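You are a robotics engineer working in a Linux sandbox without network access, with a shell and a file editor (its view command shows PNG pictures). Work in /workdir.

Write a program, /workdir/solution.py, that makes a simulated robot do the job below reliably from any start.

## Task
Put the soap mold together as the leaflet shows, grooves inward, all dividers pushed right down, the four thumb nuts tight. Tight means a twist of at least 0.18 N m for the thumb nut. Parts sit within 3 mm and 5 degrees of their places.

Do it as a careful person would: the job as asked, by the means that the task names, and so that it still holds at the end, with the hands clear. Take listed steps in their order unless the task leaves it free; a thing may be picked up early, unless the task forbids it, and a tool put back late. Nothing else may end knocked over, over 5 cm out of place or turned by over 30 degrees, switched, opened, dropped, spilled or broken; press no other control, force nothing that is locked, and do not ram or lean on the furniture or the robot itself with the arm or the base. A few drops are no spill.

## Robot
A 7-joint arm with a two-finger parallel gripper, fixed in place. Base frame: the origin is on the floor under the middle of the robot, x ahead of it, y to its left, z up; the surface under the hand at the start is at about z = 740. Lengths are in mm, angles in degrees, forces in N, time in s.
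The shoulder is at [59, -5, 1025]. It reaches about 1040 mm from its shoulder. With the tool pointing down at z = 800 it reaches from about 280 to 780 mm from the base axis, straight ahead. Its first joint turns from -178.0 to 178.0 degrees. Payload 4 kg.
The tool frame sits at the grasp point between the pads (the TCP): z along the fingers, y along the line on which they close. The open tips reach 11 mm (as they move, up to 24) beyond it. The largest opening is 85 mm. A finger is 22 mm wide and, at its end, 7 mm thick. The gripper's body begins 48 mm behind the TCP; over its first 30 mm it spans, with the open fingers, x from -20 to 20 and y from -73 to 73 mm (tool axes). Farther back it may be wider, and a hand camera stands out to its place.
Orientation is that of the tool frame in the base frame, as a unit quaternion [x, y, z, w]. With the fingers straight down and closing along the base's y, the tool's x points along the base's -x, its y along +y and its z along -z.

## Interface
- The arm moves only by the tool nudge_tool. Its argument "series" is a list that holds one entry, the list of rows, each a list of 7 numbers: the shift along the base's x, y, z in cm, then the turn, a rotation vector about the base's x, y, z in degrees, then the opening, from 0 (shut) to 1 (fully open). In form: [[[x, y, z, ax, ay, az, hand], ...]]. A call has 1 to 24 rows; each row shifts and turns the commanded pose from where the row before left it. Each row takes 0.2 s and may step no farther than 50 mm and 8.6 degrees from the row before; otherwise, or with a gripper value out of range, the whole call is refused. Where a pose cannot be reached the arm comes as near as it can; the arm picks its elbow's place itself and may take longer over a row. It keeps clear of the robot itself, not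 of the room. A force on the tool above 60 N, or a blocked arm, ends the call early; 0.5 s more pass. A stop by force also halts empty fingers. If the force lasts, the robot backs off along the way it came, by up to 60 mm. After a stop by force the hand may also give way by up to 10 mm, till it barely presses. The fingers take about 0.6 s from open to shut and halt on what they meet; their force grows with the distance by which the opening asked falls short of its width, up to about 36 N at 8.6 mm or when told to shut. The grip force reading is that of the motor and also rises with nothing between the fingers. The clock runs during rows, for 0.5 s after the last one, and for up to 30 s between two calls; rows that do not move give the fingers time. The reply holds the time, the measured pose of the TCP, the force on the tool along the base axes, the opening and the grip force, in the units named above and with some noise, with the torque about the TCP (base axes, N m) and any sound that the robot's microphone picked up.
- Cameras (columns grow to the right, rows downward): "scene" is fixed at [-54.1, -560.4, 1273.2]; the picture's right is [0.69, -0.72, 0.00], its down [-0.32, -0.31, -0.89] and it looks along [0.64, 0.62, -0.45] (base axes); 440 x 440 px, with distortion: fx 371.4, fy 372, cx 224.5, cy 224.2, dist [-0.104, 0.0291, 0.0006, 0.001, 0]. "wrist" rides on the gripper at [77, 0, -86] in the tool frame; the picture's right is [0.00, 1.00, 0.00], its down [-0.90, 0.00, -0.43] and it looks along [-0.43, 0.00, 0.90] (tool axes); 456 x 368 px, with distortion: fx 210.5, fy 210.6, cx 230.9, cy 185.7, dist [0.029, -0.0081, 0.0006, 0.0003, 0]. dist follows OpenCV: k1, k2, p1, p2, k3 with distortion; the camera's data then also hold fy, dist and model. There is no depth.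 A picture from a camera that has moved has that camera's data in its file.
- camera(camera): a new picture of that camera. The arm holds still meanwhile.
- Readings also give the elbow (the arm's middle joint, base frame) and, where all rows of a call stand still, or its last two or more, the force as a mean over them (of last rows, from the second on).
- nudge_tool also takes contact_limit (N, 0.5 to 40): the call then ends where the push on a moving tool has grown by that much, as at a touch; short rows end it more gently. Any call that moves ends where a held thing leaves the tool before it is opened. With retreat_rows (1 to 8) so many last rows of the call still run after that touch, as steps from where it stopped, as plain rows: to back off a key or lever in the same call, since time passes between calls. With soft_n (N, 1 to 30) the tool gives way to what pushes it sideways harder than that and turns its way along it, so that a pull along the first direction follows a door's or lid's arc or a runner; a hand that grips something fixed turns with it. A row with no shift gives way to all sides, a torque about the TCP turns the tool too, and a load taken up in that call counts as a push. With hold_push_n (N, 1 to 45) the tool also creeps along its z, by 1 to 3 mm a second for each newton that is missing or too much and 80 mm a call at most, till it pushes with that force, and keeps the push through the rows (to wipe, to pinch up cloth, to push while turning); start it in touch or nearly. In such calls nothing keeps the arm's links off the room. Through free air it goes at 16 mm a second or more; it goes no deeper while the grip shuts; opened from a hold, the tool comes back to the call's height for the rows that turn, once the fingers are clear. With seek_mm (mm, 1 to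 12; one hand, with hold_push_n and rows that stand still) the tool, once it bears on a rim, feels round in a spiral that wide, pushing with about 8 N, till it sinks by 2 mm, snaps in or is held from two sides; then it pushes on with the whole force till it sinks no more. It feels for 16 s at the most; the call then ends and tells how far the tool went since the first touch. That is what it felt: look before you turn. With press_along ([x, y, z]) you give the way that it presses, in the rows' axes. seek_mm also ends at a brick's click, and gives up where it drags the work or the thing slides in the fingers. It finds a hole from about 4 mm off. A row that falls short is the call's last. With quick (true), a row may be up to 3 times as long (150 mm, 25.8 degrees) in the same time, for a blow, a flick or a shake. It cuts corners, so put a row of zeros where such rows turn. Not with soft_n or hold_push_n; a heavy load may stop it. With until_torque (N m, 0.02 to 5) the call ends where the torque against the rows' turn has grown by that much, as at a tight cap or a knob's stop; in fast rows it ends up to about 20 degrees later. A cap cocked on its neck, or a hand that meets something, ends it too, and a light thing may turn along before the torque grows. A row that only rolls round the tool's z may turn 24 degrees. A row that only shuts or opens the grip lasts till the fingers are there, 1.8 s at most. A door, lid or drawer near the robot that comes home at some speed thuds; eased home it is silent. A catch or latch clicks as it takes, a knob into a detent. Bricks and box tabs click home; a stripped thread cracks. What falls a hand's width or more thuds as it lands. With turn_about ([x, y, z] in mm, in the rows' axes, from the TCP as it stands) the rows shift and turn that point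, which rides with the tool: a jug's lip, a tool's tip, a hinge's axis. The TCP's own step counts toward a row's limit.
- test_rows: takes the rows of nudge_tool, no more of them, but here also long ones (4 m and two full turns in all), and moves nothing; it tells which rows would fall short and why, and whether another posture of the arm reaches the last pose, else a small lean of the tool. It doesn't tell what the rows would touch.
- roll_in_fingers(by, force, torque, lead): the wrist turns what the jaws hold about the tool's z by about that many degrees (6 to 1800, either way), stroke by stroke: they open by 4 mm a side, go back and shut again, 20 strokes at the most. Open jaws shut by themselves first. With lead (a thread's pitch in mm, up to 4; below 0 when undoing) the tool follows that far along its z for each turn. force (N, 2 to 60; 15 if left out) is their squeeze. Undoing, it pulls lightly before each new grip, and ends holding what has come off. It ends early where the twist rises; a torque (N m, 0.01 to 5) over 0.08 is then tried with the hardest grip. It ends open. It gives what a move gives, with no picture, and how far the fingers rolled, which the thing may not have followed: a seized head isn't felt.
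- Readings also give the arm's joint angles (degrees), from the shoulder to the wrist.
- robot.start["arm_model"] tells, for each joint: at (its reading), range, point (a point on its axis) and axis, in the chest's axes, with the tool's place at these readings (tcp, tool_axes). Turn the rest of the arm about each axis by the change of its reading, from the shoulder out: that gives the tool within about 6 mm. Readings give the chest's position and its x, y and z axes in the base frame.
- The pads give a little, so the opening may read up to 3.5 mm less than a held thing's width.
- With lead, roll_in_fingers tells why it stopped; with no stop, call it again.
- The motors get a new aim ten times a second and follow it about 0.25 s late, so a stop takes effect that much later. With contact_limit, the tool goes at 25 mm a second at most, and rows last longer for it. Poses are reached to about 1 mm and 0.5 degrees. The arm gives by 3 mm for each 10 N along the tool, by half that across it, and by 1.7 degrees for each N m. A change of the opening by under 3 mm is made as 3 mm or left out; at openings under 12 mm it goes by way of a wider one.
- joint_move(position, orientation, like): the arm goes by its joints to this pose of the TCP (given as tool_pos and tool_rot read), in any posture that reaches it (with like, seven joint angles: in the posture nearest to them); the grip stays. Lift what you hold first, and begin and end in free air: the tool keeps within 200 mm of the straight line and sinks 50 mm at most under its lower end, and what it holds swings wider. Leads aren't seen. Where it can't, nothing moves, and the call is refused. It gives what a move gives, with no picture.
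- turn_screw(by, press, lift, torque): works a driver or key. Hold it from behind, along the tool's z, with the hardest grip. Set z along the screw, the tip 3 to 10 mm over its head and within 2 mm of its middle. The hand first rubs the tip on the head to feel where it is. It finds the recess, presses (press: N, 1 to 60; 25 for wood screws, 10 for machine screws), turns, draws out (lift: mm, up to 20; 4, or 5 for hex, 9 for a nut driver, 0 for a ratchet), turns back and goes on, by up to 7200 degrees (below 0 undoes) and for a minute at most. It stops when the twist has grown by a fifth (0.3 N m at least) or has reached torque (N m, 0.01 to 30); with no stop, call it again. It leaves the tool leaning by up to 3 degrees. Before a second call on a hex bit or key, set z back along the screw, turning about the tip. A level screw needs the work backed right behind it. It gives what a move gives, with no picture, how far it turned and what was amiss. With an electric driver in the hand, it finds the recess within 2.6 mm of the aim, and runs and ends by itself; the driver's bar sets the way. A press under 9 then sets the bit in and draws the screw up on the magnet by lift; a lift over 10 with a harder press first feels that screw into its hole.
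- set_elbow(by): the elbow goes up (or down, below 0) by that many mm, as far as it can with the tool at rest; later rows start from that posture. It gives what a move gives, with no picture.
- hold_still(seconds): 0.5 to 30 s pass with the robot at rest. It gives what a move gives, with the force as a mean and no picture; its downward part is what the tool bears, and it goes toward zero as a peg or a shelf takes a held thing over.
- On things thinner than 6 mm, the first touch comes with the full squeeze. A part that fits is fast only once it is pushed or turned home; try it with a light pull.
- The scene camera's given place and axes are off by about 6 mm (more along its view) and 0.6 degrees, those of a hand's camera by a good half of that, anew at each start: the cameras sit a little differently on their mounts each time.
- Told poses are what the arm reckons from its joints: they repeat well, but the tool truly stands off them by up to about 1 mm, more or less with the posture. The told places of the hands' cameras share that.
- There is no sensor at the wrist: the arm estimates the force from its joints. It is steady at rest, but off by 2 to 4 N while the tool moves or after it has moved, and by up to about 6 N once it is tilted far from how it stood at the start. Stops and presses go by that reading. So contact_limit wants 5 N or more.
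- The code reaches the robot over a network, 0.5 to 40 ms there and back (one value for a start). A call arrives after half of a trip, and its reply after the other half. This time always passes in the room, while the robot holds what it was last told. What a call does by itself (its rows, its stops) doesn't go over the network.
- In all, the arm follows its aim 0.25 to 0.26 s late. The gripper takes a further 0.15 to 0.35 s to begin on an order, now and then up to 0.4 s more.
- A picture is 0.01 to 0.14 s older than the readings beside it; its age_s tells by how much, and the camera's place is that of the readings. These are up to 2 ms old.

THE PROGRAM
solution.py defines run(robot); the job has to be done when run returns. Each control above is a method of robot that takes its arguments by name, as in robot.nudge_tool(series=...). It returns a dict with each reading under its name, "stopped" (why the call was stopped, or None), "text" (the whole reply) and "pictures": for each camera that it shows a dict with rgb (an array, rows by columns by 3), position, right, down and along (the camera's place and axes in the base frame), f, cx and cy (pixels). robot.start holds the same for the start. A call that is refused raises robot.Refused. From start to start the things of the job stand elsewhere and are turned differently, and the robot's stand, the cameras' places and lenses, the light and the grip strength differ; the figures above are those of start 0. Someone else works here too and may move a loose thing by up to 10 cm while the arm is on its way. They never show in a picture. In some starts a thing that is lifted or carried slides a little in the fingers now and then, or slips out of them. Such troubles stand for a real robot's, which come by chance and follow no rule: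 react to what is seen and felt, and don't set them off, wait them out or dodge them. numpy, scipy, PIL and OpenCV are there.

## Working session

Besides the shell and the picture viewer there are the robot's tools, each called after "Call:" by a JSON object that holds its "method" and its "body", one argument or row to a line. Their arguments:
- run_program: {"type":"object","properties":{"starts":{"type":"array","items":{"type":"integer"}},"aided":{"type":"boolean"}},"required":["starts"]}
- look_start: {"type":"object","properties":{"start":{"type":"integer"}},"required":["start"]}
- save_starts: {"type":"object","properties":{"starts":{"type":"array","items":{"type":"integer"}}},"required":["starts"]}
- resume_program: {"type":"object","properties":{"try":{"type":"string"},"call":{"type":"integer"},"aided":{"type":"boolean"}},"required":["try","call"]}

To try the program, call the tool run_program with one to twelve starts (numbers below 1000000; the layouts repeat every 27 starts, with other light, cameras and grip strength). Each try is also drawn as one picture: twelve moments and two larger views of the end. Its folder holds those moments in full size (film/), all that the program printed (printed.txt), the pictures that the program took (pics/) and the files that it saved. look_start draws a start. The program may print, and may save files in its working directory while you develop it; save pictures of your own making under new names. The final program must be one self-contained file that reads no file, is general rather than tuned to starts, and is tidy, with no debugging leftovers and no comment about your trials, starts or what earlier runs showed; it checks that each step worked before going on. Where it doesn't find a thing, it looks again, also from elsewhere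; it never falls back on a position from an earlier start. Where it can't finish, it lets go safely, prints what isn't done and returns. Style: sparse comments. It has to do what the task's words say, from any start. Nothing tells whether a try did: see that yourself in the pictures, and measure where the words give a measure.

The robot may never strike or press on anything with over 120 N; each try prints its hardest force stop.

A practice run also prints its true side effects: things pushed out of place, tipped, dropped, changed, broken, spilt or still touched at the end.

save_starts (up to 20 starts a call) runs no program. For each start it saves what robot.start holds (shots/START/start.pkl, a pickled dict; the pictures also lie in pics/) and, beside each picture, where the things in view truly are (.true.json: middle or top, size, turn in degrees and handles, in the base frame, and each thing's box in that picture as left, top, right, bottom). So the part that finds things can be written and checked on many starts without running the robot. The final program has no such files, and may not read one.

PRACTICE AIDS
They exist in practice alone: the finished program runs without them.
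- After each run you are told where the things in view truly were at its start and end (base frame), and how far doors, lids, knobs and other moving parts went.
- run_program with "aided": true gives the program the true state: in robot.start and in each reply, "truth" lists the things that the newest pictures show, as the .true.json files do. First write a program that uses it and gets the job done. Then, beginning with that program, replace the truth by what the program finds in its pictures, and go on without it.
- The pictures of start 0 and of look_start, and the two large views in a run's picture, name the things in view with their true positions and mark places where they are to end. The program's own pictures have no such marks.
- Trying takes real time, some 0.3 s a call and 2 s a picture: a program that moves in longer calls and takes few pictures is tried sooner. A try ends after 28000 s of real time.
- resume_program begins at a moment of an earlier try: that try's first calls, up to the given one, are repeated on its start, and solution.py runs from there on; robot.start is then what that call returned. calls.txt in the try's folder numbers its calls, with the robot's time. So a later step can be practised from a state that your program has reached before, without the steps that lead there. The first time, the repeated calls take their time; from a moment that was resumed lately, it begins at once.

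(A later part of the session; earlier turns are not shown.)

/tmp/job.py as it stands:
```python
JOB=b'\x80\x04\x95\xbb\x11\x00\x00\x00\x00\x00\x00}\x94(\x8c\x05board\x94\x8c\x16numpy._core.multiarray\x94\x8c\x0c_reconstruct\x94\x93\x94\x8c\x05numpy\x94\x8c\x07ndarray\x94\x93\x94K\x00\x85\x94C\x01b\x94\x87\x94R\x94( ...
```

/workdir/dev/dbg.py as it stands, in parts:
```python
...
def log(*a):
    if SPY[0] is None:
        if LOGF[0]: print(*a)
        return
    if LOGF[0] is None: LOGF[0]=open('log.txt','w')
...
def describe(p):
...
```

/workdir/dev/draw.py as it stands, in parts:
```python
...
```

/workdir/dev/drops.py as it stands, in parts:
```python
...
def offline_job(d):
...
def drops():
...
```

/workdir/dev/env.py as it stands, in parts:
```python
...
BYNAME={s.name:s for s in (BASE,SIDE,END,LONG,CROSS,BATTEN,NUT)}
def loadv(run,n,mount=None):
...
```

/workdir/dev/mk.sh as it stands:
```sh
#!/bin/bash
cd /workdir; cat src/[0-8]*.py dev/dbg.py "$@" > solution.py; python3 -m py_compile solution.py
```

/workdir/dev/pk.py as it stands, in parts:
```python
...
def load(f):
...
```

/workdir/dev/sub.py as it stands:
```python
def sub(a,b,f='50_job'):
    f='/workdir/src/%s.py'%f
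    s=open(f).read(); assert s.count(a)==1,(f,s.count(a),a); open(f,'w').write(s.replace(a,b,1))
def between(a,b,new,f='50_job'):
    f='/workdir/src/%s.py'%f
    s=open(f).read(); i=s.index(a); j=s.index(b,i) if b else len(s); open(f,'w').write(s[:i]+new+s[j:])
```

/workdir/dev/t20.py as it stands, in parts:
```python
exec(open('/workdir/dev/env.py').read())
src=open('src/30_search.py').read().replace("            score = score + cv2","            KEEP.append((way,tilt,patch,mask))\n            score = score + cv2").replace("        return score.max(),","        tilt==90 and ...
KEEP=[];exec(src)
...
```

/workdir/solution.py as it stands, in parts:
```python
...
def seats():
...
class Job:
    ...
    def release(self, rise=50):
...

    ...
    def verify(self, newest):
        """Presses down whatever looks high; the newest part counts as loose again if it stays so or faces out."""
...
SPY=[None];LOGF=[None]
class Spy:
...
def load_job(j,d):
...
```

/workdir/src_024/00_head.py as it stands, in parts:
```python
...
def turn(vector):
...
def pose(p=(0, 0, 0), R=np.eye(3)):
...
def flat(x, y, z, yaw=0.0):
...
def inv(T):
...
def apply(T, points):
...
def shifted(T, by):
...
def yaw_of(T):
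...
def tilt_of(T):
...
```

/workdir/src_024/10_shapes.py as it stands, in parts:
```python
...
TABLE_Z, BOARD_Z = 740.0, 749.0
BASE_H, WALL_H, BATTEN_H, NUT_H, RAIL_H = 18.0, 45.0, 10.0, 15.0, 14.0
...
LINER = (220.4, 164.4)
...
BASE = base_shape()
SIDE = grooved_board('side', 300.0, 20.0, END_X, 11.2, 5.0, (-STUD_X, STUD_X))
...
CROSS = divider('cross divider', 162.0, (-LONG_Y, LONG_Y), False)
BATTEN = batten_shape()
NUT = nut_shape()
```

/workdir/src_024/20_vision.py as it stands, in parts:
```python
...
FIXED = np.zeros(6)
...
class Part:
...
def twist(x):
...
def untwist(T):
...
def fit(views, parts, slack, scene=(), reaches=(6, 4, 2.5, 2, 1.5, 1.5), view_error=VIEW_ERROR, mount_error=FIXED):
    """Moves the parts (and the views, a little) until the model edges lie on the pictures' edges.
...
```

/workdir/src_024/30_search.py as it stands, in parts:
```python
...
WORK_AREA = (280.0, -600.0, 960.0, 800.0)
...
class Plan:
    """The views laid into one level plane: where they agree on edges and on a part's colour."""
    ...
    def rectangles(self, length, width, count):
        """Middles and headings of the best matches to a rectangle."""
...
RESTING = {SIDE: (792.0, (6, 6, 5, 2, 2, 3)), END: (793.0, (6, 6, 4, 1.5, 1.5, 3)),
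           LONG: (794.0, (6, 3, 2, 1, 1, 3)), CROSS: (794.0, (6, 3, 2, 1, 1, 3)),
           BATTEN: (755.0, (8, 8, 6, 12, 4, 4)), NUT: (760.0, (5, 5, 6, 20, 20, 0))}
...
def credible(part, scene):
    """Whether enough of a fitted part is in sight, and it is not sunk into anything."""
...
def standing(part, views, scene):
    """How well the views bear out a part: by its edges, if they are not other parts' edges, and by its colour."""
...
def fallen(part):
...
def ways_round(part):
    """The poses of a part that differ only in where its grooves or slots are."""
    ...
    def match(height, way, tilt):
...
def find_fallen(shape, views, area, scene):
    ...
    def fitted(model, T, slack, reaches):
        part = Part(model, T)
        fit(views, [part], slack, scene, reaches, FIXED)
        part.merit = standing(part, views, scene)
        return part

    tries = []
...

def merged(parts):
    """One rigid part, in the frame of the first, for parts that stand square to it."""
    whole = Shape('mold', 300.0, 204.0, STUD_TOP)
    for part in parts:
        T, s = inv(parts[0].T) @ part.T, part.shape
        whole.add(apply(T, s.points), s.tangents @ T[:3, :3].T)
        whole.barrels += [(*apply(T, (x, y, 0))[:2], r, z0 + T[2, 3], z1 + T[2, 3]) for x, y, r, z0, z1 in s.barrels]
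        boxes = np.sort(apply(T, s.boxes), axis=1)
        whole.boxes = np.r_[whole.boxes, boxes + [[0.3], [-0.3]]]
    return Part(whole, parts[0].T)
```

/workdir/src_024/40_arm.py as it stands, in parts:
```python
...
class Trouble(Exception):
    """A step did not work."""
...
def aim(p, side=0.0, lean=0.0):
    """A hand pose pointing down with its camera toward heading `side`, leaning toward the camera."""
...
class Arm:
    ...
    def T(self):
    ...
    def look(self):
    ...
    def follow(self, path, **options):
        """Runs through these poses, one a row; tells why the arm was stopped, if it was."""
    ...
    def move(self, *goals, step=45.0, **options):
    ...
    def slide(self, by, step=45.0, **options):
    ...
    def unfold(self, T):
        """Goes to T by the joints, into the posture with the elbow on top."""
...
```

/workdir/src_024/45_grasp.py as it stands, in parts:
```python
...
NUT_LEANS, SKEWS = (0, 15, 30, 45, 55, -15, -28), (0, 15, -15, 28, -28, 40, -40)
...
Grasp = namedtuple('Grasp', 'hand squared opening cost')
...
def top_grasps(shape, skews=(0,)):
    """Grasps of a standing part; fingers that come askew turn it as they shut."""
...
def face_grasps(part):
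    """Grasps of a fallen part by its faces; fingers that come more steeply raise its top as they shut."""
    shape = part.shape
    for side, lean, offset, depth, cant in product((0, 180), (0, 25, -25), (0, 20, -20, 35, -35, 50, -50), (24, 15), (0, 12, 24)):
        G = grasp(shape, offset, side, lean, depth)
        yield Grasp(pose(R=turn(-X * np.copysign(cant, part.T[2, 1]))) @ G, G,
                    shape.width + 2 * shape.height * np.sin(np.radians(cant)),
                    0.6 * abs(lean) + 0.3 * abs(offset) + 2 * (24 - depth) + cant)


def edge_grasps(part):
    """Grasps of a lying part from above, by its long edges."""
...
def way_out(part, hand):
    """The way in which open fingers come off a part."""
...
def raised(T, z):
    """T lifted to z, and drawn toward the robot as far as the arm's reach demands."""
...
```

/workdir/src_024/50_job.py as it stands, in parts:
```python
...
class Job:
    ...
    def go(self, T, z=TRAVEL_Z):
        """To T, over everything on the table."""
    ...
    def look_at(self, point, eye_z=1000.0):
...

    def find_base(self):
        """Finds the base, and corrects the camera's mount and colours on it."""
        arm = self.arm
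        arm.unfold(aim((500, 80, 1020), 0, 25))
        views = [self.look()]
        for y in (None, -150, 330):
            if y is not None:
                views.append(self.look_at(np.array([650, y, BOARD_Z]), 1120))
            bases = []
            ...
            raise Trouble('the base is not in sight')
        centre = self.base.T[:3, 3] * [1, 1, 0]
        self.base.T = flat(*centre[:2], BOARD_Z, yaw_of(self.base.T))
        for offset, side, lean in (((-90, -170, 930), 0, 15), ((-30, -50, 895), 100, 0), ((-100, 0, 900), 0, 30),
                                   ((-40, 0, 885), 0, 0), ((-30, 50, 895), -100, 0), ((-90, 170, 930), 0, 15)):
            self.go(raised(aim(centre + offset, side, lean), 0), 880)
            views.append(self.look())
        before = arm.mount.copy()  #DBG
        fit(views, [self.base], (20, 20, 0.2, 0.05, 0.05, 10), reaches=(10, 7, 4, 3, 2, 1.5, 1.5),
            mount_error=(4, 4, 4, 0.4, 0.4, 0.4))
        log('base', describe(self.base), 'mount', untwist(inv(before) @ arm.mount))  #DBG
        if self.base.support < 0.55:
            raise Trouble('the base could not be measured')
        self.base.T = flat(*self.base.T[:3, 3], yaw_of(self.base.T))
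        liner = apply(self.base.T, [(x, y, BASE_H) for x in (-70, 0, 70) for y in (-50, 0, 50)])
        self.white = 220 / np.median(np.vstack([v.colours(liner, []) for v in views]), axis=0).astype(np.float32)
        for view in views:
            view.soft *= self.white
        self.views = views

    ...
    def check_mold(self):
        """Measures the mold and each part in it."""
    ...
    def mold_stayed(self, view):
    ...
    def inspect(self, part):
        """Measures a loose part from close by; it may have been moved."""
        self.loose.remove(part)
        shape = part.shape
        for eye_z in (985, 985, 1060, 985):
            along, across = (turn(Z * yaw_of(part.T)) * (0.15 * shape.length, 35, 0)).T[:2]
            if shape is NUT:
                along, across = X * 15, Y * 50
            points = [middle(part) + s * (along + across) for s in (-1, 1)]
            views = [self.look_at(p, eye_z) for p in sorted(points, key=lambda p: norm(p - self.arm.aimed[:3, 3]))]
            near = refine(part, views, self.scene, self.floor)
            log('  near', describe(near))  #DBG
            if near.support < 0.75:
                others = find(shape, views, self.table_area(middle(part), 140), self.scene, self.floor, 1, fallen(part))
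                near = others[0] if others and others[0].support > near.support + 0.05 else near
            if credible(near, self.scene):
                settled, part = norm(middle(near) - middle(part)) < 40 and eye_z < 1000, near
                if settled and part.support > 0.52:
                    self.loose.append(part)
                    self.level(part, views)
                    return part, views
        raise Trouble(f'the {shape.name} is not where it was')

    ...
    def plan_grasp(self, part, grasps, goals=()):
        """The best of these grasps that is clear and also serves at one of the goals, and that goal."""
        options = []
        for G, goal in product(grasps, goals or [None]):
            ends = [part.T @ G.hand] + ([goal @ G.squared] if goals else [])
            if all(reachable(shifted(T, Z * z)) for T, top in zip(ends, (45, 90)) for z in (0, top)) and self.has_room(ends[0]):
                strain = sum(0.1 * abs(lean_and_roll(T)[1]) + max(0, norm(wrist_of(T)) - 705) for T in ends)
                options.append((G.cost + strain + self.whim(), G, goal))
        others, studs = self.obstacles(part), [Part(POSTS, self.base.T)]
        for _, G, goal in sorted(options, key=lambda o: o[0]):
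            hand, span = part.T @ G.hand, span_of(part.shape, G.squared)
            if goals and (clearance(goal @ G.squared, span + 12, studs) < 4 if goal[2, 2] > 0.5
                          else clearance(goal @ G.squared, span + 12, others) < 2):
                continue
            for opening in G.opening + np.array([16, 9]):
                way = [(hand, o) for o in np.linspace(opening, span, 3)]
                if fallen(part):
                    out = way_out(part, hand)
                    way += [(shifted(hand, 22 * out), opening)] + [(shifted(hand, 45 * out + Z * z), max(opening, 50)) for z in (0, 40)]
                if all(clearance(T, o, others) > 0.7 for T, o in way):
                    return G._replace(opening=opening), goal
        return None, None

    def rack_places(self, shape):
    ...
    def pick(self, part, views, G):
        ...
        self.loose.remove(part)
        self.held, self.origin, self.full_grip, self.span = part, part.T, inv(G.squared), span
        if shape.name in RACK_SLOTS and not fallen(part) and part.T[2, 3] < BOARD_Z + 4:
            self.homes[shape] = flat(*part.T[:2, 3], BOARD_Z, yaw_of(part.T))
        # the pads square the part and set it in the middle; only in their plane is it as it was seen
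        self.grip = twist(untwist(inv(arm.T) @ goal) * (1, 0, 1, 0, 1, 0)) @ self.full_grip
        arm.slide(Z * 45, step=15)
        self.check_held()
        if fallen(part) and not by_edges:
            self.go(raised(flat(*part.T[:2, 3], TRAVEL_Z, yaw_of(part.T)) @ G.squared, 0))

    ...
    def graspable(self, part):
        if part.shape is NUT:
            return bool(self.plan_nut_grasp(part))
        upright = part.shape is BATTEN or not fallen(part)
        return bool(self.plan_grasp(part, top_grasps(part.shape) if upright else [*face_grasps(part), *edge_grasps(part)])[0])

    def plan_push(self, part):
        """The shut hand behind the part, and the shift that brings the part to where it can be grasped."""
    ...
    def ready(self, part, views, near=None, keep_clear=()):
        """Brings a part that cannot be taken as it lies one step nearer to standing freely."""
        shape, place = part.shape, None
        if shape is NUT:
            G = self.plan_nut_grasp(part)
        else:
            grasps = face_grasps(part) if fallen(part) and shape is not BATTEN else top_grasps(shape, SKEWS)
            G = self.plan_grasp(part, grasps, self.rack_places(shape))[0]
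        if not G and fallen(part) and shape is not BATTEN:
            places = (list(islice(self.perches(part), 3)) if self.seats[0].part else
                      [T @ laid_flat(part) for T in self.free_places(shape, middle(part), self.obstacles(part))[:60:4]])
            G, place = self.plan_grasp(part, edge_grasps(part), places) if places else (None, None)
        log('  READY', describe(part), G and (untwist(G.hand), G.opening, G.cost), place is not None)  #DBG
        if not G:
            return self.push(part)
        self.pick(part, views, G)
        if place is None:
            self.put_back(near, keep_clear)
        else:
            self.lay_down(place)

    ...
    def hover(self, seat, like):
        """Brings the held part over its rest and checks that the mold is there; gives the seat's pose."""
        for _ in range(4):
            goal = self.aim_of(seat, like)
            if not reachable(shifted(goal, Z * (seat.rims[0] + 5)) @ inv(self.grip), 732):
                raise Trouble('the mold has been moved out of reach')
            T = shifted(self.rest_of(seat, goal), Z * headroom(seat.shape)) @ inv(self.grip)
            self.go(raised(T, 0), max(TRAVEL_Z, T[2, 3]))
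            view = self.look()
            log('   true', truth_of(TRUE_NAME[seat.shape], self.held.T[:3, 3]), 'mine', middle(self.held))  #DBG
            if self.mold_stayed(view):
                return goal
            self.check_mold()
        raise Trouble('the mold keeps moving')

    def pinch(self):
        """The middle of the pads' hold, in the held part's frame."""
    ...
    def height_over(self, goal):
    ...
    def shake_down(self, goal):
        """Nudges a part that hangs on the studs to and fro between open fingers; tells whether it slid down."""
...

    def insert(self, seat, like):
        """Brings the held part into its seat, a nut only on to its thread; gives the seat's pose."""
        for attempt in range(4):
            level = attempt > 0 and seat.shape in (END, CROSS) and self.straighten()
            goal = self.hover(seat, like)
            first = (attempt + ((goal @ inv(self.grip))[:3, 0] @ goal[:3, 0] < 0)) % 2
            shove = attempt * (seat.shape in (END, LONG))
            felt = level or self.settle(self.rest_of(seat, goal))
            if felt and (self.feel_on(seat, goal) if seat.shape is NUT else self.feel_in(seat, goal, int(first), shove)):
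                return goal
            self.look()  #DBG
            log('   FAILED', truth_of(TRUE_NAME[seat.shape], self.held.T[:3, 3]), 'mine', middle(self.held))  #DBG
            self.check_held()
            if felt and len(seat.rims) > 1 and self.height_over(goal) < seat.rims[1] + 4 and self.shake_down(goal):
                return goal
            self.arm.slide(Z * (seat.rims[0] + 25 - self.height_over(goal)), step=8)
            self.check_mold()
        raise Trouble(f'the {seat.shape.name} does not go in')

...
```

```bash
cd /workdir; cat > /tmp/ed.py <<'EOF'
import sys; sys.path.insert(0,'dev')
from sub import sub,between
# calibration
sub('''def merged(parts):''','''def slid(part, views, scene):
    """The best fit of a long part among places along its length, where its flanks fit equally well."""
    tries = [Part(part.shape, T @ flat(x, 0, 0)) for T in ways_round(part) for x in (-24, -16, -8, 8, 16, 24)]
    for other in tries:
        fit(views, [other], part.slack, scene, (4, 2.5, 1.5, 1.5), FIXED)
        other.slack = part.slack
    return max([part] + tries, key=lambda p: (p.support - 0.08 * (p is not part)) * min(1, p.seen / (0.8 * part.seen + 1)))


def calibrate(views, rough):
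    """Corrects the camera's mount, which all views share; gives the base, with the support of its worst view."""
    mount, hands, tries = views[0].mount, [v.hand for v in views], []
    told = mount.copy()
    for x, y in product((0, -6, 6), repeat=2):
        mount[:] = shifted(told, (x, y, 0))
        base = Part(BASE, shifted(rough.T, hands[0][:3, :3] @ (x, y, 0) * [1, 1, 0]))
        fit(views, [base], (20, 20, 0.2, 0.05, 0.05, 10), reaches=(10, 7, 4, 3, 2, 1.5, 1.5),
            mount_error=(6, 6, 6, 0.4, 0.4, 0.4))
        singles = [Part(BASE, base.T) for _ in views]
        for view, hand, single in zip(views, hands, singles):
            view.hand = hand
            fit([view], [single], FIXED, reaches=(2, 1.5))
        base.support = min(p.support for p in singles)
        log('   calibrate', x, y, describe(base), np.array([p.support for p in singles]))  #DBG
        tries.append((base, mount.copy()))
    base, mount[:] = max(tries, key=lambda t: t[0].support)
    return base


def merged(parts):''','30_search')
sub('''        fit(views, [self.base], (20, 20, 0.2, 0.05, 0.05, 10), reaches=(10, 7, 4, 3, 2, 1.5, 1.5),
            mount_error=(4, 4, 4, 0.4, 0.4, 0.4))
''','''        self.base = calibrate(views, self.base)
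''')
EOF
python3 /tmp/ed.py; cat > /tmp/d.py <<'EOF'
exec(open('/workdir/dev/env.py').read())
rng=np.random.default_rng(int(sys.argv[1]));LOGF[0]=None
for s in eval(sys.argv[2]):
    run='runs/024_start%d'%s
    for k in range(2):
        m=loadv(run,1).mount.copy()
        if k: m[:3,3]+=rng.normal(0,4,3)
        vs=[loadv(run,n,m) for n in range(1,8)];m0=m.copy()
        bs=[]
        for x,y,yaw in Plan(vs[:1],BASE,767,WORK_AREA).rectangles(*LINER,3):
            bs.append(Part(BASE,flat(x,y,749,yaw-180)));fit(vs[:1],bs[-1:],(10,10,6,.5,.5,5),view_error=FIXED)
        b=max(bs,key=lambda p:p.support);b.T=flat(*b.T[:2,3],749,yaw_of(b.T))
        out=[];log=lambda *a:out.append(a[4].min());t=time.time()
        b=calibrate(vs,b);print(s,describe(b),untwist(inv(m0)@m),np.array(out),'%.0fs'%(time.time()-t))
EOF
python3 /tmp/d.py 0 "range(23,29)" > /tmp/o1 & python3 /tmp/d.py 1 "range(29,35)" >/tmp/o2; wait; cat /tmp/o1 /tmp/o2 | sed 's/rp \[[^]]*\]//; s/  */ /g'
```

```text
23 base [600.2 146.5 749. ] yaw -89.91 sup 0.59/2084 [ 6.54 1.68 -1.37 -0.35 -0.18 -0.09] [0.48 0.37 0.53 0.59 0.36 0.49 0.57 0.48 0.3 ] 6s
23 base [599.7 146.9 748.9] yaw -90.03 sup 0.54/2073 [ 6.49 4.01 -3.84 -0.38 -0.16 0.09] [0.35 0.5 0.52 0.51 0.19 0.54 0.48 0.49 0.29] 7s
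24 base [714.1 68.1 749. ] yaw -89.79 sup 0.65/2048 [ 2.69 0.34 6.35 0.04 -0.2 0.04] [0.6 0.63 0.52 0.61 0.25 0.54 0.65 0.34 0.31] 9s
24 base [714.4 68.5 749. ] yaw -89.75 sup 0.65/2051 [ 4.16 1.08 4.94 0.03 -0.14 0.01] [0.6 0.6 0.54 0.65 0.18 0.53 0.64 0.31 0.32] 9s
25 base [603.5 118.5 749. ] yaw -89.91 sup 0.64/2153 [-1.29 -3.66 -1.31 0.07 0.07 0.14] [0.64 0.42 0.44 0.4 0.16 0.4 0.43 0.59 0.41] 5s
25 base [603.5 118.5 749. ] yaw -89.91 sup 0.64/2154 [-5.07 -0.19 3.46 0.07 0.07 0.14] [0.64 0.41 0.6 0.43 0.41 0.42 0.37 0.64 0.23] 5s
26 base [661.5 110.4 749.1] yaw -90.49 sup 0.70/2077 [ 1.69 -0.68 0.71 -0.34 -0.11 0.05] [0.65 0.64 0.65 0.63 0.33 0.7 0.64 0.36 0.21] 8s
26 base [661.7 110.4 749.1] yaw -90.52 sup 0.67/2079 [ 4.63 -5.09 -1.72 -0.29 -0.19 0.06] [0.65 0.29 0.67 0.29 0.29 0.36 0.64 0.27 0.32] 7s
27 base [652. 142.8 749. ] yaw -89.31 sup 0.68/2228 [ 1.39 -1.66 -7.75 -0.08 0.14 0.07] [0.66 0.68 0.67 0.63 0.28 0.68 0.66 0.34 0.33] 10s
27 base [651.5 142.1 749.1] yaw -89.29 sup 0.67/2213 [ 3.53 -11.3 -6.74 0.01 -0. -0.04] [0.24 0.37 0.05 0.17 0.22 0.17 0.63 0.33 0.67] 9s
28 base [550.6 96. 749. ] yaw -90.03 sup 0.75/2044 [ 0.85 1.15 -2.91 -0.32 0.18 -0.45] [0.75 0.41 0.72 0.74 0.72 0.75 0.38 0.48 0.33] 6s
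28 base [550.4 95.7 749. ] yaw -89.93 sup 0.75/2048 [ 3.54 -1.48 -2.64 -0.24 0.14 -0.55] [0.75 0.41 0.72 0.75 0.37 0.69 0.52 0.38 0.68] 6s
29 base [695.7 90.6 749. ] yaw -88.96 sup 0.70/2043 [ 3.63 1.84 -0.34 -0.07 0.26 0.11] [0.7 0.41 0.66 0.69 0.43 0.67 0.47 0.23 0.26] 8s
29 base [696. 90.3 749. ] yaw -89.09 sup 0.71/2049 [ 0.21 3.25 -1.61 -0.12 0.28 0.26] [0.7 0.38 0.66 0.71 0.71 0.68 0.16 0.27 0.22] 7s
30 base [656. 132.3 749.1] yaw -91.89 sup 0.58/2074 [-3.26 -0.23 -0.58 -0.19 -0.24 0.04] [0.57 0.54 0.23 0.53 0.58 0.27 0.21 0.53 0.28] 10s
30 base [655.9 131.9 749. ] yaw -92.02 sup 0.62/2073 [-7.47 -3.37 -4.1 -0.04 -0.1 0.19] [0.6 0.57 0.3 0.41 0.6 0.21 0.43 0.62 0.36] 8s
31 base [551.5 180.5 749. ] yaw -85.25 sup 0.65/2078 [-2.46 -0.21 0.68 -0.05 0.1 -0.23] [0.63 0.64 0.65 0.63 0.64 0.34 0.6 0.59 0.21] 4s
31 base [551.6 180.6 749. ] yaw -85.25 sup 0.64/2077 [-4.73 -1.53 -1.76 -0.06 0.07 -0.24] [0.63 0.64 0.18 0.35 0.63 0.35 0.51 0.6 0.39] 5s
32 base [600.5 95.9 749. ] yaw -90.05 sup 0.62/2137 [-1.26 -0.3 -5.72 -0.3 0.09 -0.11] [0.62 0.62 0.23 0.61 0.61 0.61 0.42 0.29 0.34] 6s
32 base [600.3 96. 748.9] yaw -90.12 sup 0.65/2126 [-1.12 2.21 -7.63 -0.21 -0.01 -0.07] [0.61 0.42 0.28 0.65 0.63 0.61 0.13 0.38 0.34] 7s
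33 base [658.8 193.4 749. ] yaw -89.92 sup 0.64/2055 [ 0.06 -0.35 2.62 -0.28 -0.69 0.13] [0.54 0.62 0.56 0.62 0.64 0.25 0.23 0.63 0.37] 9s
33 base [658.8 193.3 749. ] yaw -89.96 sup 0.63/2050 [ 0.78 -3.63 3.55 -0.22 -0.67 0.16] [0.62 0.63 0.63 0.63 0.28 0.35 0.54 0.6 0.25] 9s
34 base [650.4 194.8 749. ] yaw -90.06 sup 0.58/2164 [-5.23 1.51 -1.57 0.16 -0.32 0.02] [0.57 0.58 0.11 0.55 0.57 0.23 0.2 0.58 0.32] 8s
34 base [650.3 195. 749. ] yaw -90.17 sup 0.59/2164 [-5.25 3.34 0.42 0.2 -0.42 0.09] [0.35 0.57 0.31 0.56 0.59 0.04 0.19 0.12 0.19] 7s
```

```bash
cd /workdir; cat > /tmp/ed.py <<'EOF'
import sys; sys.path.insert(0,'dev')
from sub import sub,between
between('def calibrate(views, rough):','def merged(parts):','''def calibrate(views, rough):
    """Corrects the camera's mount, which all views share; gives the base, with the support of its worst view."""
    mount, hands = views[0].mount, [v.hand for v in views]

    def trial(start, T):
        mount[:], base = start, Part(BASE, T)
        fit(views, [base], (20, 20, 0.2, 0.05, 0.05, 10), reaches=(10, 7, 4, 3, 2, 1.5, 1.5),
            mount_error=(4, 4, 4, 0.4, 0.4, 0.4))
        singles = [Part(BASE, base.T) for _ in views]
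        for view, hand, single in zip(views, hands, singles):
            view.hand = hand
            fit([view], [single], FIXED, reaches=(2, 1.5))
        worst = min(p.support for p in singles)
        base.merit, base.support = 2 * base.support + worst, worst
        log('   calibrate', describe(base), base.merit, np.array([p.support for p in singles]))  #DBG
        return base, mount.copy()

    starts = [(shifted(mount, (x, y, 0)), shifted(rough.T, hands[0][:3, :3] @ (x, y, 0) * [1, 1, 0]))
              for x, y in product((0, -6, 6), repeat=2)]
    base, best = max((trial(*start) for start in starts), key=lambda t: t[0].merit)
    return trial(best, base.T)[0]


''','30_search')
between('    def find_base(self):','        liner = apply(self.base.T','''    def spot_base(self):
        """The base's rough pose, and the views that it took."""
        self.arm.unfold(aim((500, 80, 1020), 0, 25))
        views = []
        for y in (None, -150, 330):
            views.append(self.look() if y is None else self.look_at(np.array([650, y, BOARD_Z]), 1120))
            bases = [Part(BASE, flat(x, y, BOARD_Z, yaw - 180))
                     for x, y, yaw in Plan(views, BASE, BOARD_Z + BASE_H, WORK_AREA).rectangles(*LINER, 3)]
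            for base in bases:
                fit(views, [base], (10, 10, 6, 0.5, 0.5, 5), view_error=FIXED)
                log('    cand', describe(base))  #DBG
            base = max(bases, key=lambda p: p.support, default=None)
            if base and base.support > 0.5:
                return Part(BASE, flat(*base.T[:2, 3], BOARD_Z, yaw_of(base.T))), views
        raise Trouble('the base is not in sight')

    def find_base(self):
        """Finds the base, and corrects the camera's mount and colours on it."""
        for _ in range(3):
            rough, views = self.spot_base()
            for offset, side, lean in (((-90, -170, 930), 0, 15), ((-30, -50, 895), 100, 0), ((-100, 0, 900), 0, 30),
                                       ((-40, 0, 885), 0, 0), ((-30, 50, 895), -100, 0), ((-90, 170, 930), 0, 15)):
                self.go(raised(aim(rough.T[:3, 3] * [1, 1, 0] + offset, side, lean), 0), 880)
                views.append(self.look())
            before = self.arm.mount.copy()  #DBG
            self.base = calibrate(views, rough)
            log('base', describe(self.base), 'mount', untwist(inv(before) @ self.arm.mount))  #DBG
            if self.base.support > 0.5:
                break
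        if self.base.support < 0.35:
            raise Trouble('the base could not be measured')
        self.base.T = flat(*self.base.T[:3, 3], yaw_of(self.base.T))
''')
# lengthwise search
sub('''            if credible(near, self.scene):
                settled''','''            if shape is not NUT and 0.3 < near.support < 0.9:
                near = slid(near, views, self.scene)
                log('  slid', describe(near))  #DBG
            if credible(near, self.scene):
                settled''')
sub('''        part.merit = standing(part, views, scene)
        return part
''','''        part.merit, part.slack = standing(part, views, scene), slack
        return part
''','30_search')
# in-hand check
sub('''            if self.mold_stayed(view):
                return goal
            self.check_mold()
        raise Trouble('the mold keeps moving')
''','''            if seat.shape in (SIDE, BATTEN):
                self.check_grip(view)
            if self.mold_stayed(view):
                return goal
            self.check_mold()
        raise Trouble('the mold keeps moving')

    def check_grip(self, view):
        """Corrects the grip where the picture shows the part clearly elsewhere in the fingers."""
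        pinch, tries, view.carried = self.pinch(), [], []
        for angle, along in product((0, -6, 6, -12, 12), (0, -8, 8, -16, 16)):
            tries.append(Part(self.held.shape, self.held.T @ pose(pinch, turn(Y * angle)) @ pose(along * X - pinch)))
            fit([view], tries[-1:], (6, 0.3, 3, 0.3, 4, 0.3), (), (7, 4, 2.5, 1.5), FIXED)
            if tries[0].support > 0.65:
                break
        best = max(tries, key=lambda p: p.support * min(1, p.seen / (tries[0].seen + 1)))
        off, view.carried = untwist(inv(self.held.T) @ best.T), [best]
        log('   in hand %.2f %.2f' % (tries[0].support, best.support), off)  #DBG
        if best.support > 0.7 and (abs(off[0]) > 2.5 or abs(off[4]) > 5):
            self.grip = self.grip @ twist(off * (1, 0, 1, 0, 1, 0))
            log('   MISGRIP')  #DBG
''')
sub('''    def insert(self, seat, like):
        """Brings the held part into its seat, a nut only on to its thread; gives the seat's pose."""
''','''    def withdraw(self, seat, goal):
        """Lifts the held part straight out of its seat; tells whether it came away without the mold."""
        arm, low, rise = self.arm, self.arm.T, seat.rims[0] + 25 - self.height_over(goal)
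        watched = seat.shape is not NUT and self.mold_stayed(self.look())
        for sway in (0, 1.5, 3):
            steps = np.linspace(0, rise, int(abs(rise) / (3 if sway else 8)) + 2)
            arm.follow([shifted(low, Z * z + goal[:3, 1] * sway * np.sin(z / 2)) for z in steps])
            if not watched or self.mold_stayed(self.look()):
                return True
            log('   HOOKED')  #DBG
            arm.move(low, step=5, contact_limit=10)
        return False

    def insert(self, seat, like):
        """Brings the held part into its seat, a nut only on to its thread; gives the seat's pose.

        A part that has stuck on its way down is left there, to be pressed home.
        """
''')
sub('''            self.look()  #DBG
            log('   FAILED',''','''            log('   FAILED',''')
sub('''            if felt and len(seat.rims) > 1 and self.height_over(goal) < seat.rims[1] + 4 and self.shake_down(goal):
                return goal
            self.arm.slide(Z * (seat.rims[0] + 25 - self.height_over(goal)), step=8)
''','''            on_studs = felt and len(seat.rims) > 1 and self.height_over(goal) < seat.rims[1] + 4
            if on_studs and self.shake_down(goal) or not self.withdraw(seat, goal):
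                return goal
''')
EOF
python3 /tmp/ed.py; cat > /tmp/e.py <<'EOF'
exec(open('/workdir/dev/env.py').read())
import re
# lengthwise search on every close inspection of run 024
n=0
for s in range(24,35):
    L=open('runs/024_start%d/log.txt'%s).read().split('\n');vs=[]
    for l in L:
        w=l.split()
        if len(w)>2 and w[1]=='view': vs.append(int(w[2]))
        m=re.match(r'\s*\d+\s+level (.+?) \[(.*?)\] yaw (\S+) rp \[(.*?)\] sup (\S+)/',l)
        if m and m[1]!='nut':
            sh=BYNAME[m[1]];rp=[float(x) for x in m[4].split()]
            p=Part(sh,flat(*map(float,m[2].split()),float(m[3]))@pose(R=turn([*rp,0])));p.slack=RESTING[sh][1]
            V=[loadv('runs/024_start%d'%s,k) for k in vs[-2:]]
            fit(V,[p],p.slack,[],(2.5,1.5,1.5),FIXED);q=slid(p,V,[]);n+=1
            if q is not p: print(s,w[0],describe(p),'->',describe(q))
print(n)
EOF
time python3 /tmp/e.py; sed -i 's/out.append(a\[4\].min())/out.append(a[2])/' /tmp/d.py; python3 /tmp/d.py 5 "(23,23,30,34)" | sed 's/rp \[[^]]*\]//; s/  */ /g'
```

```text
28 156 side [641.5 367.5 748.8] yaw 12.81 rp [0.1 0.2] sup 0.62/326 -> side [631.2 365.2 749.2] yaw 12.82 rp [0.1 0.1] sup 0.94/326
130
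23 base [599.9 147.4 748.9] yaw -90.05 sup 0.49/2079 [ 5.87 2.09 -1.57 -0.36 -0.25 0.08] [1.95 1.89 2.06 2.15 1.82 2.04 2.03 1.97 1.71 2.05] 5s
23 base [600. 147.1 748.8] yaw -90.20 sup 0.45/2073 [ 9.78 -1.52 -2.99 -0.44 0.01 0.29] [1.72 1.92 2.08 1.64 1.82 2.11 1.82 1.95 1.86 1.99] 5s
23 base [599.9 147.4 748.9] yaw -90.05 sup 0.49/2079 [ 5.87 2.09 -1.57 -0.36 -0.25 0.08] [1.95 1.89 2.06 2.15 1.82 2.04 2.03 1.97 1.71 2.05] 5s
23 base [600.1 146.9 748.8] yaw -90.01 sup 0.67/2081 [ 1.65 3.53 -1.5 -0.43 -0.23 0.05] [2.18 1.82 1.73 2.08 2.27 2.23 1.52 2.01 1.7 2.2 ] 5s
30 base [656.4 132.1 749.1] yaw -91.97 sup 0.53/2076 [-3.23 -0.28 -0.45 -0.13 -0.25 0.12] [1.96 2.02 1.58 1.96 2. 1.53 1.51 1.86 1.59 1.96] 6s
30 base [656.2 131.9 749.1] yaw -92.02 sup 0.54/2072 [-0.25 -0.79 -4.21 -0.1 -0.22 0.17] [1.96 1.98 1.98 1.99 1.95 1.67 2.04 1.66 1.62 1.96] 5s
34 base [650.5 195. 749. ] yaw -90.13 sup 0.58/2168 [-5.47 1.47 -1.7 0.15 -0.35 0.07] [1.83 1.89 1.25 1.78 1.86 1.37 1.36 1.9 1.5 1.87] 5s
34 base [650.4 195. 749. ] yaw -90.22 sup 0.56/2166 [-6.49 5.78 5.72 0.26 -0.43 0.15] [1.53 1.89 1.52 1.86 1.85 1.52 1.46 1.27 1.51 1.86] 5s
real	0m50.921s
user	0m50.833s
sys	0m0.235s
```

```bash
cd /workdir; cat > /tmp/d2.py <<'EOF'
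exec(open('/workdir/dev/env.py').read())
run='runs/024_start%s'%sys.argv[1];c=eval(sys.argv[2])
m=loadv(run,1).mount.copy();m0=m.copy();m[:3,3]+=eval(sys.argv[3])
vs=[loadv(run,n,m) for n in range(1,8)];hands=[v.hand for v in vs]
b=Part(BASE,flat(*c,749,-90))
for reaches in ((10,7,4,3,2,1.5,1.5),(10,7,4,3,2,1.5,1.5),(3,2,1.5,1.5),(3,2,1.5,1.5),(3,2,1.5,1.5)):
    fit(vs,[b],(20,20,.2,.05,.05,10),reaches=reaches,mount_error=(4,4,4,.4,.4,.4))
    dv=np.array([untwist(inv(h)@v.hand) for v,h in zip(vs,hands)])
    s1=[];s2=[]
    for v,h in zip(vs,hands):
        p=Part(BASE,b.T);fit([v],[p],FIXED,reaches=(1.5,),view_error=FIXED);s1.append(p.support);v.hand=h
    print(describe(b),untwist(inv(m0)@m),np.array(s1),'view dev',np.abs(dv[:,:3]).max(1))
EOF
python3 /tmp/d2.py 23 "(600,146)" "(6,2,-1.5)" | sed 's/rp \[[^]]*\]//; s/  */ /g'; python3 /tmp/d2.py 30 "(655,132)" "(-3,0,0)" | sed 's/rp \[[^]]*\]//; s/  */ /g'
```

```text
base [600. 145.7 749.2] yaw -89.22 sup 0.69/2099 [ 7.5 1.09 -1.78 -0.23 -0.03 -0.73] [0.92 0.85 0.45 0.84 0.52 0.64 0.36] view dev [0.37 0.83 0.63 0.98 0.25 0.63 0.22]
base [599.9 147.1 749.1] yaw -89.91 sup 0.79/2081 [ 5.77 1.92 -1.54 -0.44 -0.12 -0.05] [0.91 0.83 0.74 0.82 0.76 0.74 0.7 ] view dev [0.37 0.57 0.55 0.19 0.58 0.39 0.25]
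base [600. 147. 749.] yaw -89.95 sup 0.81/2085 [ 5.93 1.68 -1.35 -0.46 -0.13 0. ] [0.9 0.83 0.74 0.82 0.77 0.82 0.71] view dev [0.37 0.55 0.67 0.2 0.49 0.16 0.27]
base [600.1 146.9 748.9] yaw -89.95 sup 0.80/2083 [ 6.15 1.87 -1.14 -0.39 -0.15 -0.01] [0.91 0.83 0.74 0.83 0.79 0.69 0.7 ] view dev [0.38 0.52 0.76 0.22 0.36 0.18 0.29]
base [600.2 146.9 748.8] yaw -89.97 sup 0.78/2083 [ 6.07 1.9 -0.95 -0.37 -0.14 0.03] [0.91 0.83 0.74 0.82 0.67 0.68 0.7 ] view dev [0.37 0.52 0.82 0.22 0.82 0.23 0.29]
base [656.2 131.9 749.1] yaw -91.88 sup 0.69/2072 [-3.37 -0.16 0.04 -0.13 -0.08 0.06] [0.84 0.74 0.64 0.76 0.64 0.57 0.59] view dev [0.05 0.32 0.4 0.5 0.82 0.43 0.79]
base [656.2 131.9 749.1] yaw -91.89 sup 0.70/2072 [-3.44 -0.23 -0.04 -0.15 -0.07 0.07] [0.85 0.74 0.64 0.75 0.66 0.57 0.59] view dev [0.04 0.33 0.38 0.49 0.81 0.41 0.77]
base [656.2 131.8 749.2] yaw -91.90 sup 0.70/2073 [-3.13 0.22 -0.22 -0.07 -0.14 0.06] [0.84 0.77 0.64 0.74 0.69 0.53 0.59] view dev [0.22 0.57 0.41 0.47 0.33 0.38 0.72]
base [656.2 131.8 749.2] yaw -91.89 sup 0.70/2072 [-3.16 0.23 -0.25 -0.07 -0.13 0.05] [0.83 0.77 0.64 0.74 0.69 0.52 0.6 ] view dev [0.22 0.57 0.4 0.47 0.33 0.38 0.7 ]
base [656.2 131.8 749.2] yaw -91.89 sup 0.70/2072 [-3.16 0.22 -0.27 -0.07 -0.13 0.05] [0.83 0.77 0.64 0.74 0.68 0.52 0.6 ] view dev [0.23 0.57 0.39 0.47 0.33 0.37 0.7 ]
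```

```bash
cd /workdir; cat > /tmp/ed.py <<'EOF'
import sys; sys.path.insert(0,'dev')
from sub import sub,between
sub('''            view.hand = hand
            fit([view], [single], FIXED, reaches=(2, 1.5))
''','''            fit([view], [single], FIXED, reaches=(1.5,), view_error=FIXED)
            view.hand = hand
''','30_search')
sub('''    base, best = max((trial(*start) for start in starts), key=lambda t: t[0].merit)
    return trial(best, base.T)[0]
''','''    tries = sorted((trial(*start) for start in starts), key=lambda t: -t[0].merit)
    tries += [trial(start, base.T) for base, start in tries[:3]]
    base, mount[:] = max(tries, key=lambda t: t[0].merit)
    return base
''','30_search')
# canted grasps of a leaning part
sub('''    """Grasps of a fallen part by its faces; fingers that come more steeply raise its top as they shut."""
    shape = part.shape
    for side, lean, offset, depth, cant in product((0, 180), (0, 25, -25), (0, 20, -20, 35, -35, 50, -50), (24, 15), (0, 12, 24)):
''','''    """Grasps of a leaning or fallen part by its faces; fingers that come canted turn its top as they shut."""
    shape, cants = part.shape, (0, 12, 24) if fallen(part) else (0, 12, 24, 34, -12, -24)
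    for side, lean, offset, depth, cant in product((0, 180), (0, 25, -25), (0, 20, -20, 35, -35, 50, -50), (24, 15), cants):
''','45_grasp')
sub('''        yield Grasp(pose(R=turn(-X * np.copysign(cant, part.T[2, 1]))) @ G, G,
                    shape.width + 2 * shape.height * np.sin(np.radians(cant)),
                    0.6 * abs(lean) + 0.3 * abs(offset) + 2 * (24 - depth) + cant)
''','''        pivot = Z * (0 if fallen(part) else shape.height - depth / 2)
        yield Grasp(pose(pivot, turn(-X * cant * np.copysign(1, part.T[2, 1]))) @ pose(-pivot) @ G, G,
                    shape.width + (2 * shape.height if fallen(part) else depth) * np.sin(np.radians(abs(cant))),
                    0.6 * abs(lean) + 0.3 * abs(offset) + 2 * (24 - depth) + abs(cant))
''','45_grasp')
sub('''            grasps = face_grasps(part) if fallen(part) and shape is not BATTEN else top_grasps(shape, SKEWS)
            G = self.plan_grasp(part, grasps, self.rack_places(shape))[0]
''','''            upright = shape is BATTEN or not fallen(part)
            G = self.plan_grasp(part, top_grasps(shape, SKEWS), self.rack_places(shape))[0] if upright else None
            if not G and shape is not BATTEN:
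                G = self.plan_grasp(part, face_grasps(part), self.rack_places(shape))[0]
''')
sub('''                if fallen(part):
                    out = way_out(part, hand)
''','''                if fallen(part) or abs(hand[2, 1]) > 0.1:
                    out = way_out(part, hand)
''')
sub('''        if fallen(part) and not by_edges:
            self.go(''','''        if abs(arm.T[2, 1]) > 0.1 and shape not in (BATTEN, NUT) and not by_edges:
            self.go(''')
sub('''        upright = part.shape is BATTEN or not fallen(part)
        return bool(self.plan_grasp(part, top_grasps(part.shape) if upright else [*face_grasps(part), *edge_grasps(part)])[0])
''','''        grasps = list(top_grasps(part.shape)) if part.shape is BATTEN or not fallen(part) else list(edge_grasps(part))
        return bool(self.plan_grasp(part, grasps if part.shape is BATTEN else [*grasps, *face_grasps(part)])[0])
''')
EOF
python3 /tmp/ed.py; python3 /tmp/d.py 5 "(23,23,30,34)" | sed 's/rp \[[^]]*\]//; s/  */ /g' | cut -c1-110; cat dev/drops.py dev/g6.py; ls runs/024_start34/job*
```

```text
23 base [599.9 147.1 748.9] yaw -89.94 sup 0.70/2085 [ 5.8 1.88 -1.31 -0.43 -0.14 -0.02] [1.91 1.97 2.14 2.26 
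23 base [599.9 147.1 748.8] yaw -89.94 sup 0.70/2085 [11.11 -1.52 -1.79 -0.44 -0.14 -0.02] [1.72 1.94 2.27 1.6
23 base [599.9 147.1 748.9] yaw -89.94 sup 0.70/2085 [ 5.8 1.88 -1.31 -0.43 -0.14 -0.02] [1.91 1.97 2.14 2.26 
23 base [599.9 147.1 748.9] yaw -89.94 sup 0.70/2085 [ 1.25 3.59 -0.99 -0.43 -0.14 -0.02] [2.15 1.97 1.86 2.26
30 base [656. 132.2 749.1] yaw -91.88 sup 0.60/2074 [-3.56 -0.21 -0.26 -0.18 -0.12 0.05] [1.96 2.04 1.67 2.05 
30 base [656.2 131.9 749.1] yaw -91.88 sup 0.58/2073 [-0.35 -0.97 -3.63 -0.16 -0.07 0.07] [1.95 1.99 1.97 1.96
34 base [650.1 195.1 749. ] yaw -90.09 sup 0.57/2164 [-4.73 1.52 -1.19 0.2 -0.46 -0. ] [1.82 1.84 1.23 1.47 1.
34 base [650.1 195.1 749. ] yaw -90.09 sup 0.57/2165 [-5.85 5.26 6.05 0.19 -0.46 0. ] [1.55 1.82 1.54 1.82 1.8
exec(open('/workdir/dev/env.py').read())
import re
class FakeRobot:
    def __init__(s): s.start=pickle.load(open('shots/0/start.pkl','rb'))
def offline_job(d):
    j=Job(FakeRobot());SPY[0]=type('S',(),dict(calls=0,truth=None,t=0))();load_job(j,d);SPY[0]=None;return j
def drops():
    for f in sorted(glob.glob('runs/019_*/log.txt')):
        run=os.path.dirname(f);prev={}
        for l in open(f):
            m=re.search(r'DROP (.*?) (\d+) \[(.*?)\] (\d+) (.*)',l)
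            if m: yield run,BYNAME[m.group(1)],np.array(m.group(3).split(),float),int(m.group(4)),eval(m.group(5))
def load_drop(run,n):
    j=offline_job(pickle.load(open('%s/job_drop%d.pkl'%(run,n),'rb')))
    return j,[loadv(run,n+k) for k in range(4)]
def drops21(pat='runs/02[1-9]_*/log.txt'):
    for f in sorted(glob.glob(pat)):
        run=os.path.dirname(f);vs=[];job=None
        for l in open(f):
            m=re.search(r'=== seat (\d+) (.*?) call (\d+)',l)
            if m: job='%s/job_%s_%s.pkl'%(run,m.group(1),m.group(3));shape=BYNAME[m.group(2)]
            m=re.search(r'view (\d+) call',l)
            if m: vs.append(int(m.group(1)))
            m=re.search(r'DROPPED \[(.*?)\]',l)
            if m: yield run,shape,np.array(m.group(1).split(),float),vs[-4:],job
def load21(run,ns,job):
    j=offline_job(pickle.load(open(job,'rb')));j.held=None;views=[loadv(run,n) for n in ns]
    tr={}
    for v in views:
        for t in v.truth or []: tr[(t['name'],tuple(t['centre']))]=t
    return j,views,list(tr.values())
exec(open('/workdir/dev/drops.py').read())
def cases():
  for f in sorted(glob.glob('runs/%s_*/log.txt'%sys.argv[1])):
    run=os.path.dirname(f);last=None
    for l in open(f):
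        m=re.search(r'=== seat (\d+) (.*?) call (\d+)',l)
        if m: job='%s/job_%s_%s.pkl'%(run,m.group(1),m.group(3))
        m=re.search(r'DROPPED \[.*?\] (.*?) \[(.*?)\] yaw (\S+) rp \[(.*?)\]',l)
        if m: yield run,job,Part(BYNAME[m.group(1)],pose(np.array(m.group(2).split(),float),turn(Z*float(m.group(3)))@turn(np.r_[np.array(m.group(4).split(),float),0])))
for run,job,p in cases():
    j=offline_job(pickle.load(open(job,'rb')));j.held=None;j.loose.append(p);t0=time.time()
    s='%s %s tilt %.0f at %s'%(run[5:],p.shape.name[:5],tilt_of(p.T),np.round(apply(inv(j.base.T),middle(p))))
    if j.graspable(p): continue
    try:
        H,way=j.plan_push(p);p.T=shifted(p.T,way-15*unit(way));s+=' push %s lean %.0f -> %s'%(np.round(way@j.base.T[:3,:3]),norm(lean_and_roll(H)[0]),j.graspable(p))
    except Trouble as e: s+=' STUCK'
    print(s,'%.1fs'%(time.time()-t0),flush=True)
runs/024_start34/job_0_28.pkl
runs/024_start34/job_1_140.pkl
runs/024_start34/job_2_242.pkl
runs/024_start34/job_3_277.pkl
runs/024_start34/job_4_312.pkl
runs/024_start34/job_5_347.pkl
runs/024_start34/job_5_357.pkl
runs/024_start34/job_6_406.pkl
runs/024_start34/job_6_417.pkl
runs/024_start34/job_6_453.pkl
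runs/024_start34/job_6_463.pkl
runs/024_start34/job_6_473.pkl
runs/024_start34/job_6_483.pkl
runs/024_start34/job_6_493.pkl
runs/024_start34/job_6_503.pkl
```

```bash
cd /workdir; cat > /tmp/f.py <<'EOF'
exec(open('/workdir/dev/drops.py').read())
j=offline_job(pickle.load(open('runs/024_start34/job_6_463.pkl','rb')));j.held=None
p=[q for q in j.loose if q.shape is CROSS and tilt_of(q.T)>8][0];print(describe(p),j.homes.keys())
t=time.time();G,goal=j.plan_grasp(p,face_grasps(p),j.rack_places(CROSS));print(G and (untwist(G.hand),G.opening,G.cost,(p.T@G.hand)[:3,2]),time.time()-t)
print(j.graspable(p))
try: print(j.plan_push(p))
except Trouble as e: print(e)
EOF
python3 /tmp/f.py; python3 dev/g6.py '02[1-4]' 2>&1 | tail -12
```

```text
cross divider [606.2  34.3 747.2] yaw 177.26 rp [13.1  0.2] sup 0.00/0 dict_keys([<__main__.Shape object at 0x7fd6f9775130>, <__main__.Shape object at 0x7fd6f97a0f30>, <__main__.Shape object at 0x7fd6f97a1040>])
(array([  0.  ,   8.76,  50.48,   0.  , 172.13, -52.63]), np.float64(28.387893552061204), 52.0, array([ 0.02,  0.36, -0.93])) 1.1258370876312256
True
the cross divider lies where the fingers cannot get at it
021_start1 cross tilt 0 at [-9.  3. 22.] STUCK 1.9s
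021_start12 long  tilt 90 at [   9. -142.    2.] push [-90.  -9.   0.] lean 0 -> True 4.1s
021_start3 end tilt 87 at [-176.   -6.    4.] push [  1. 115.   0.] lean 0 -> False 1.7s
021_start4 cross tilt 92 at [179. -37.  16.] push [ 2. 30.  0.] lean 0 -> True 3.1s
```

```bash
cd /workdir; cat dev/mkr.sh; python3 - <<'EOF'
import pickle,numpy as np
d=pickle.load(open('runs/024_start28/v040.pkl','rb'));j=pickle.load(open('runs/024_start28/job_1_87.pkl','rb'))
T=d['carried'][0][1];j['held']=('side',T,np.zeros(6));j['grip']=np.linalg.inv(d['hand'])@T;j['full_grip']=j['grip'];j['span']=20;j['asked']=0;j['aimed']=d['hand']
j['loose']=[p for p in j['loose'] if p[0]!='side'];pickle.dump(j,open('/tmp/job28.pkl','wb'))
print(np.round(j['grip'],2),np.round(T,2))
EOF
cat > dev/e14.py <<'EOF'

def run(robot):
    robot=Spy(robot); job=Job(robot); load_job(job,JOB); arm=job.arm; seat=job.seats[1]; goal=job.base.T@seat.T
    arm.aimed=arm.T
    def tr(tag):
        job.look(); log(tag,arm.force,[(t['name'],t['centre'],t['tilt']) for t in SPY[0].truth if t['name'] in('mold base','grooved side')])
    try:
        tr('before'); stayed=job.mold_stayed
        def spy(v):
            r=stayed(v); tr('stayed %s'%r); return r
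        job.mold_stayed=spy
        ok=job.withdraw(seat,goal); log('withdraw',ok)
        if ok:
            arm.move(raised(arm.aimed,915)); tr('high'); job.check_mold(); tr('after')
            job.mold_stayed=stayed; goal=job.insert(seat,goal)
        seat.part=job.release();seat.part.T=goal;job.verify(seat);tr('end')
    except Exception: log(traceback.format_exc())
EOF
dev/mkr.sh /tmp/job28.pkl dev/e14.py; tail -25 solution.py | cut -c1-100 | head -8
```

```text
#!/bin/bash
# mkr.sh job.pkl extra.py
cd /workdir; python3 -c "import sys;print('\nJOB='+repr(open(sys.argv[1],'rb').read()))" $1 > /tmp/job.py; dev/mk.sh /tmp/job.py $2
[[  1.    -0.    -0.09 -31.95]
 [  0.    -1.     0.     0.  ]
 [ -0.09  -0.    -1.    40.84]
 [  0.     0.     0.     1.  ]] [[-0.0000e+00 -1.0000e+00  1.0000e-02  6.4232e+02]
 [ 1.0000e+00 -0.0000e+00 -0.0000e+00  1.0959e+02]
 [ 0.0000e+00  1.0000e-02  1.0000e+00  8.2682e+02]
 [ 0.0000e+00  0.0000e+00  0.0000e+00  1.0000e+00]]
        p=Part(SHAPES[x[0]],np.array(x[1]));p.slack=x[2];return p
    j.board,j.base,j.held=d['board'],P(d['base']),P(d['held']);j.white,j.origin,j.full_grip=d['white
    for s,x in zip(j.seats,d['seats']): s.part=P(x)
    j.arm.mount,j.arm.aimed,j.arm.asked=d['mount'],d['aimed'],d['asked'];SPY[0].calls=d['call']
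TRUE_NAME={v:k for k,v in SH.items()}
VERBOSE=False

JOB=b'\x80\x04\x95i\x10\x00\x00\x00\x00\x00\x00}\x94(\x8c\x05homes\x94}\x94\x8c\x04span\x94K\x14\x8c
```

Call:
{"method": "resume_program", "body": {
  "try": "024_start28",
  "call": 195,
  "aided": true
}}

```text
start 28: the program crashed; ended at 352 s after 0 calls; force stops 0; side effects: mould side2 is still touched; picture: runs/025_start28/film.png
truly, at the start (base frame, mm): mold base middle [550.0, 96.0, 793.0], turned -90.0 degrees; grooved side middle [515.0, 296.0, 771.0], turned 180.0 degrees; mold end middle [515.0, 406.0, 771.0], turned 180.0 degrees; long divider middle [515.0, -104.0, 771.0], turned 0.0 degrees; clamp batten middle [570.0, 547.0, 753.0], turned -64.0 degrees; grooved side middle [635.0, 338.0, 771.0], turned 3.0 degrees; mold end middle [515.0, 451.0, 771.0], turned 0.0 degrees; long divider middle [515.0, -142.0, 771.0], turned 0.0 degrees; clamp batten middle [462.0, -298.0, 754.0], turned -88.0 degrees; cross divider middle [515.0, -180.0, 771.0], turned 0.0 degrees; cross divider middle [515.0, -218.0, 771.0], turned 0.0 degrees; cross divider middle [515.0, -256.0, 771.0], turned 0.0 degrees; thumb nut middle [395.0, 173.0, 756.0], turned 83.0 degrees; thumb nut middle [328.0, 154.0, 747.0], turned 157.0 degrees; thumb nut middle [336.0, 88.0, 751.0], turned 168.0 degrees; thumb nut middle [368.0, 39.0, 756.0], turned -115.0 degrees
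truly, at the end (base frame, mm): mold base middle [550.0, 96.0, 793.0], turned -90.0 degrees; grooved side middle [459.0, 95.0, 789.0], turned -90.0 degrees; mold end middle [515.0, 406.0, 771.0], turned 180.0 degrees; long divider middle [515.0, -104.0, 771.0], turned 0.0 degrees; grooved side middle [643.0, 94.0, 847.0], turned 90.0 degrees; mold end middle [515.0, 451.0, 771.0], turned 0.0 degrees; long divider middle [515.0, -142.0, 771.0], turned 0.0 degrees; clamp batten middle [462.0, -298.0, 754.0], turned -88.0 degrees; cross divider middle [515.0, -180.0, 771.0], turned 0.0 degrees; cross divider middle [515.0, -218.0, 771.0], turned 0.0 degrees; cross divider middle [515.0, -256.0, 771.0], turned 0.0 degrees; thumb nut middle [395.0, 173.0, 756.0], turned 83.0 degrees; thumb nut middle [328.0, 154.0, 747.0], turned 157.0 degrees; thumb nut middle [336.0, 88.0, 751.0], turned 168.0 degrees; thumb nut middle [368.0, 39.0, 756.0], turned -115.0 degrees; mold board middle [515.0, 96.0, 751.0], turned -90.0 degrees
Traceback (most recent call last):
  File "solution.py", line 2123, in run
    robot=Spy(robot); job=Job(robot); load_job(job,JOB); arm=job.arm; seat=job.seats[1]; goal=job.base.T@seat.T
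                          ~~~^^^^^^^
  File "solution.py", line 1049, in __init__
    self.arm, self.seats = Arm(robot), seats()
                           ~~~^^^^^^^
  File "solution.py", line 798, in __init__
    picture = robot.start['pictures']['wrist']
              ~~~~~~~~~~~~~~~~~~~~~~~^^^^^^^^^
KeyError: 'wrist'
```

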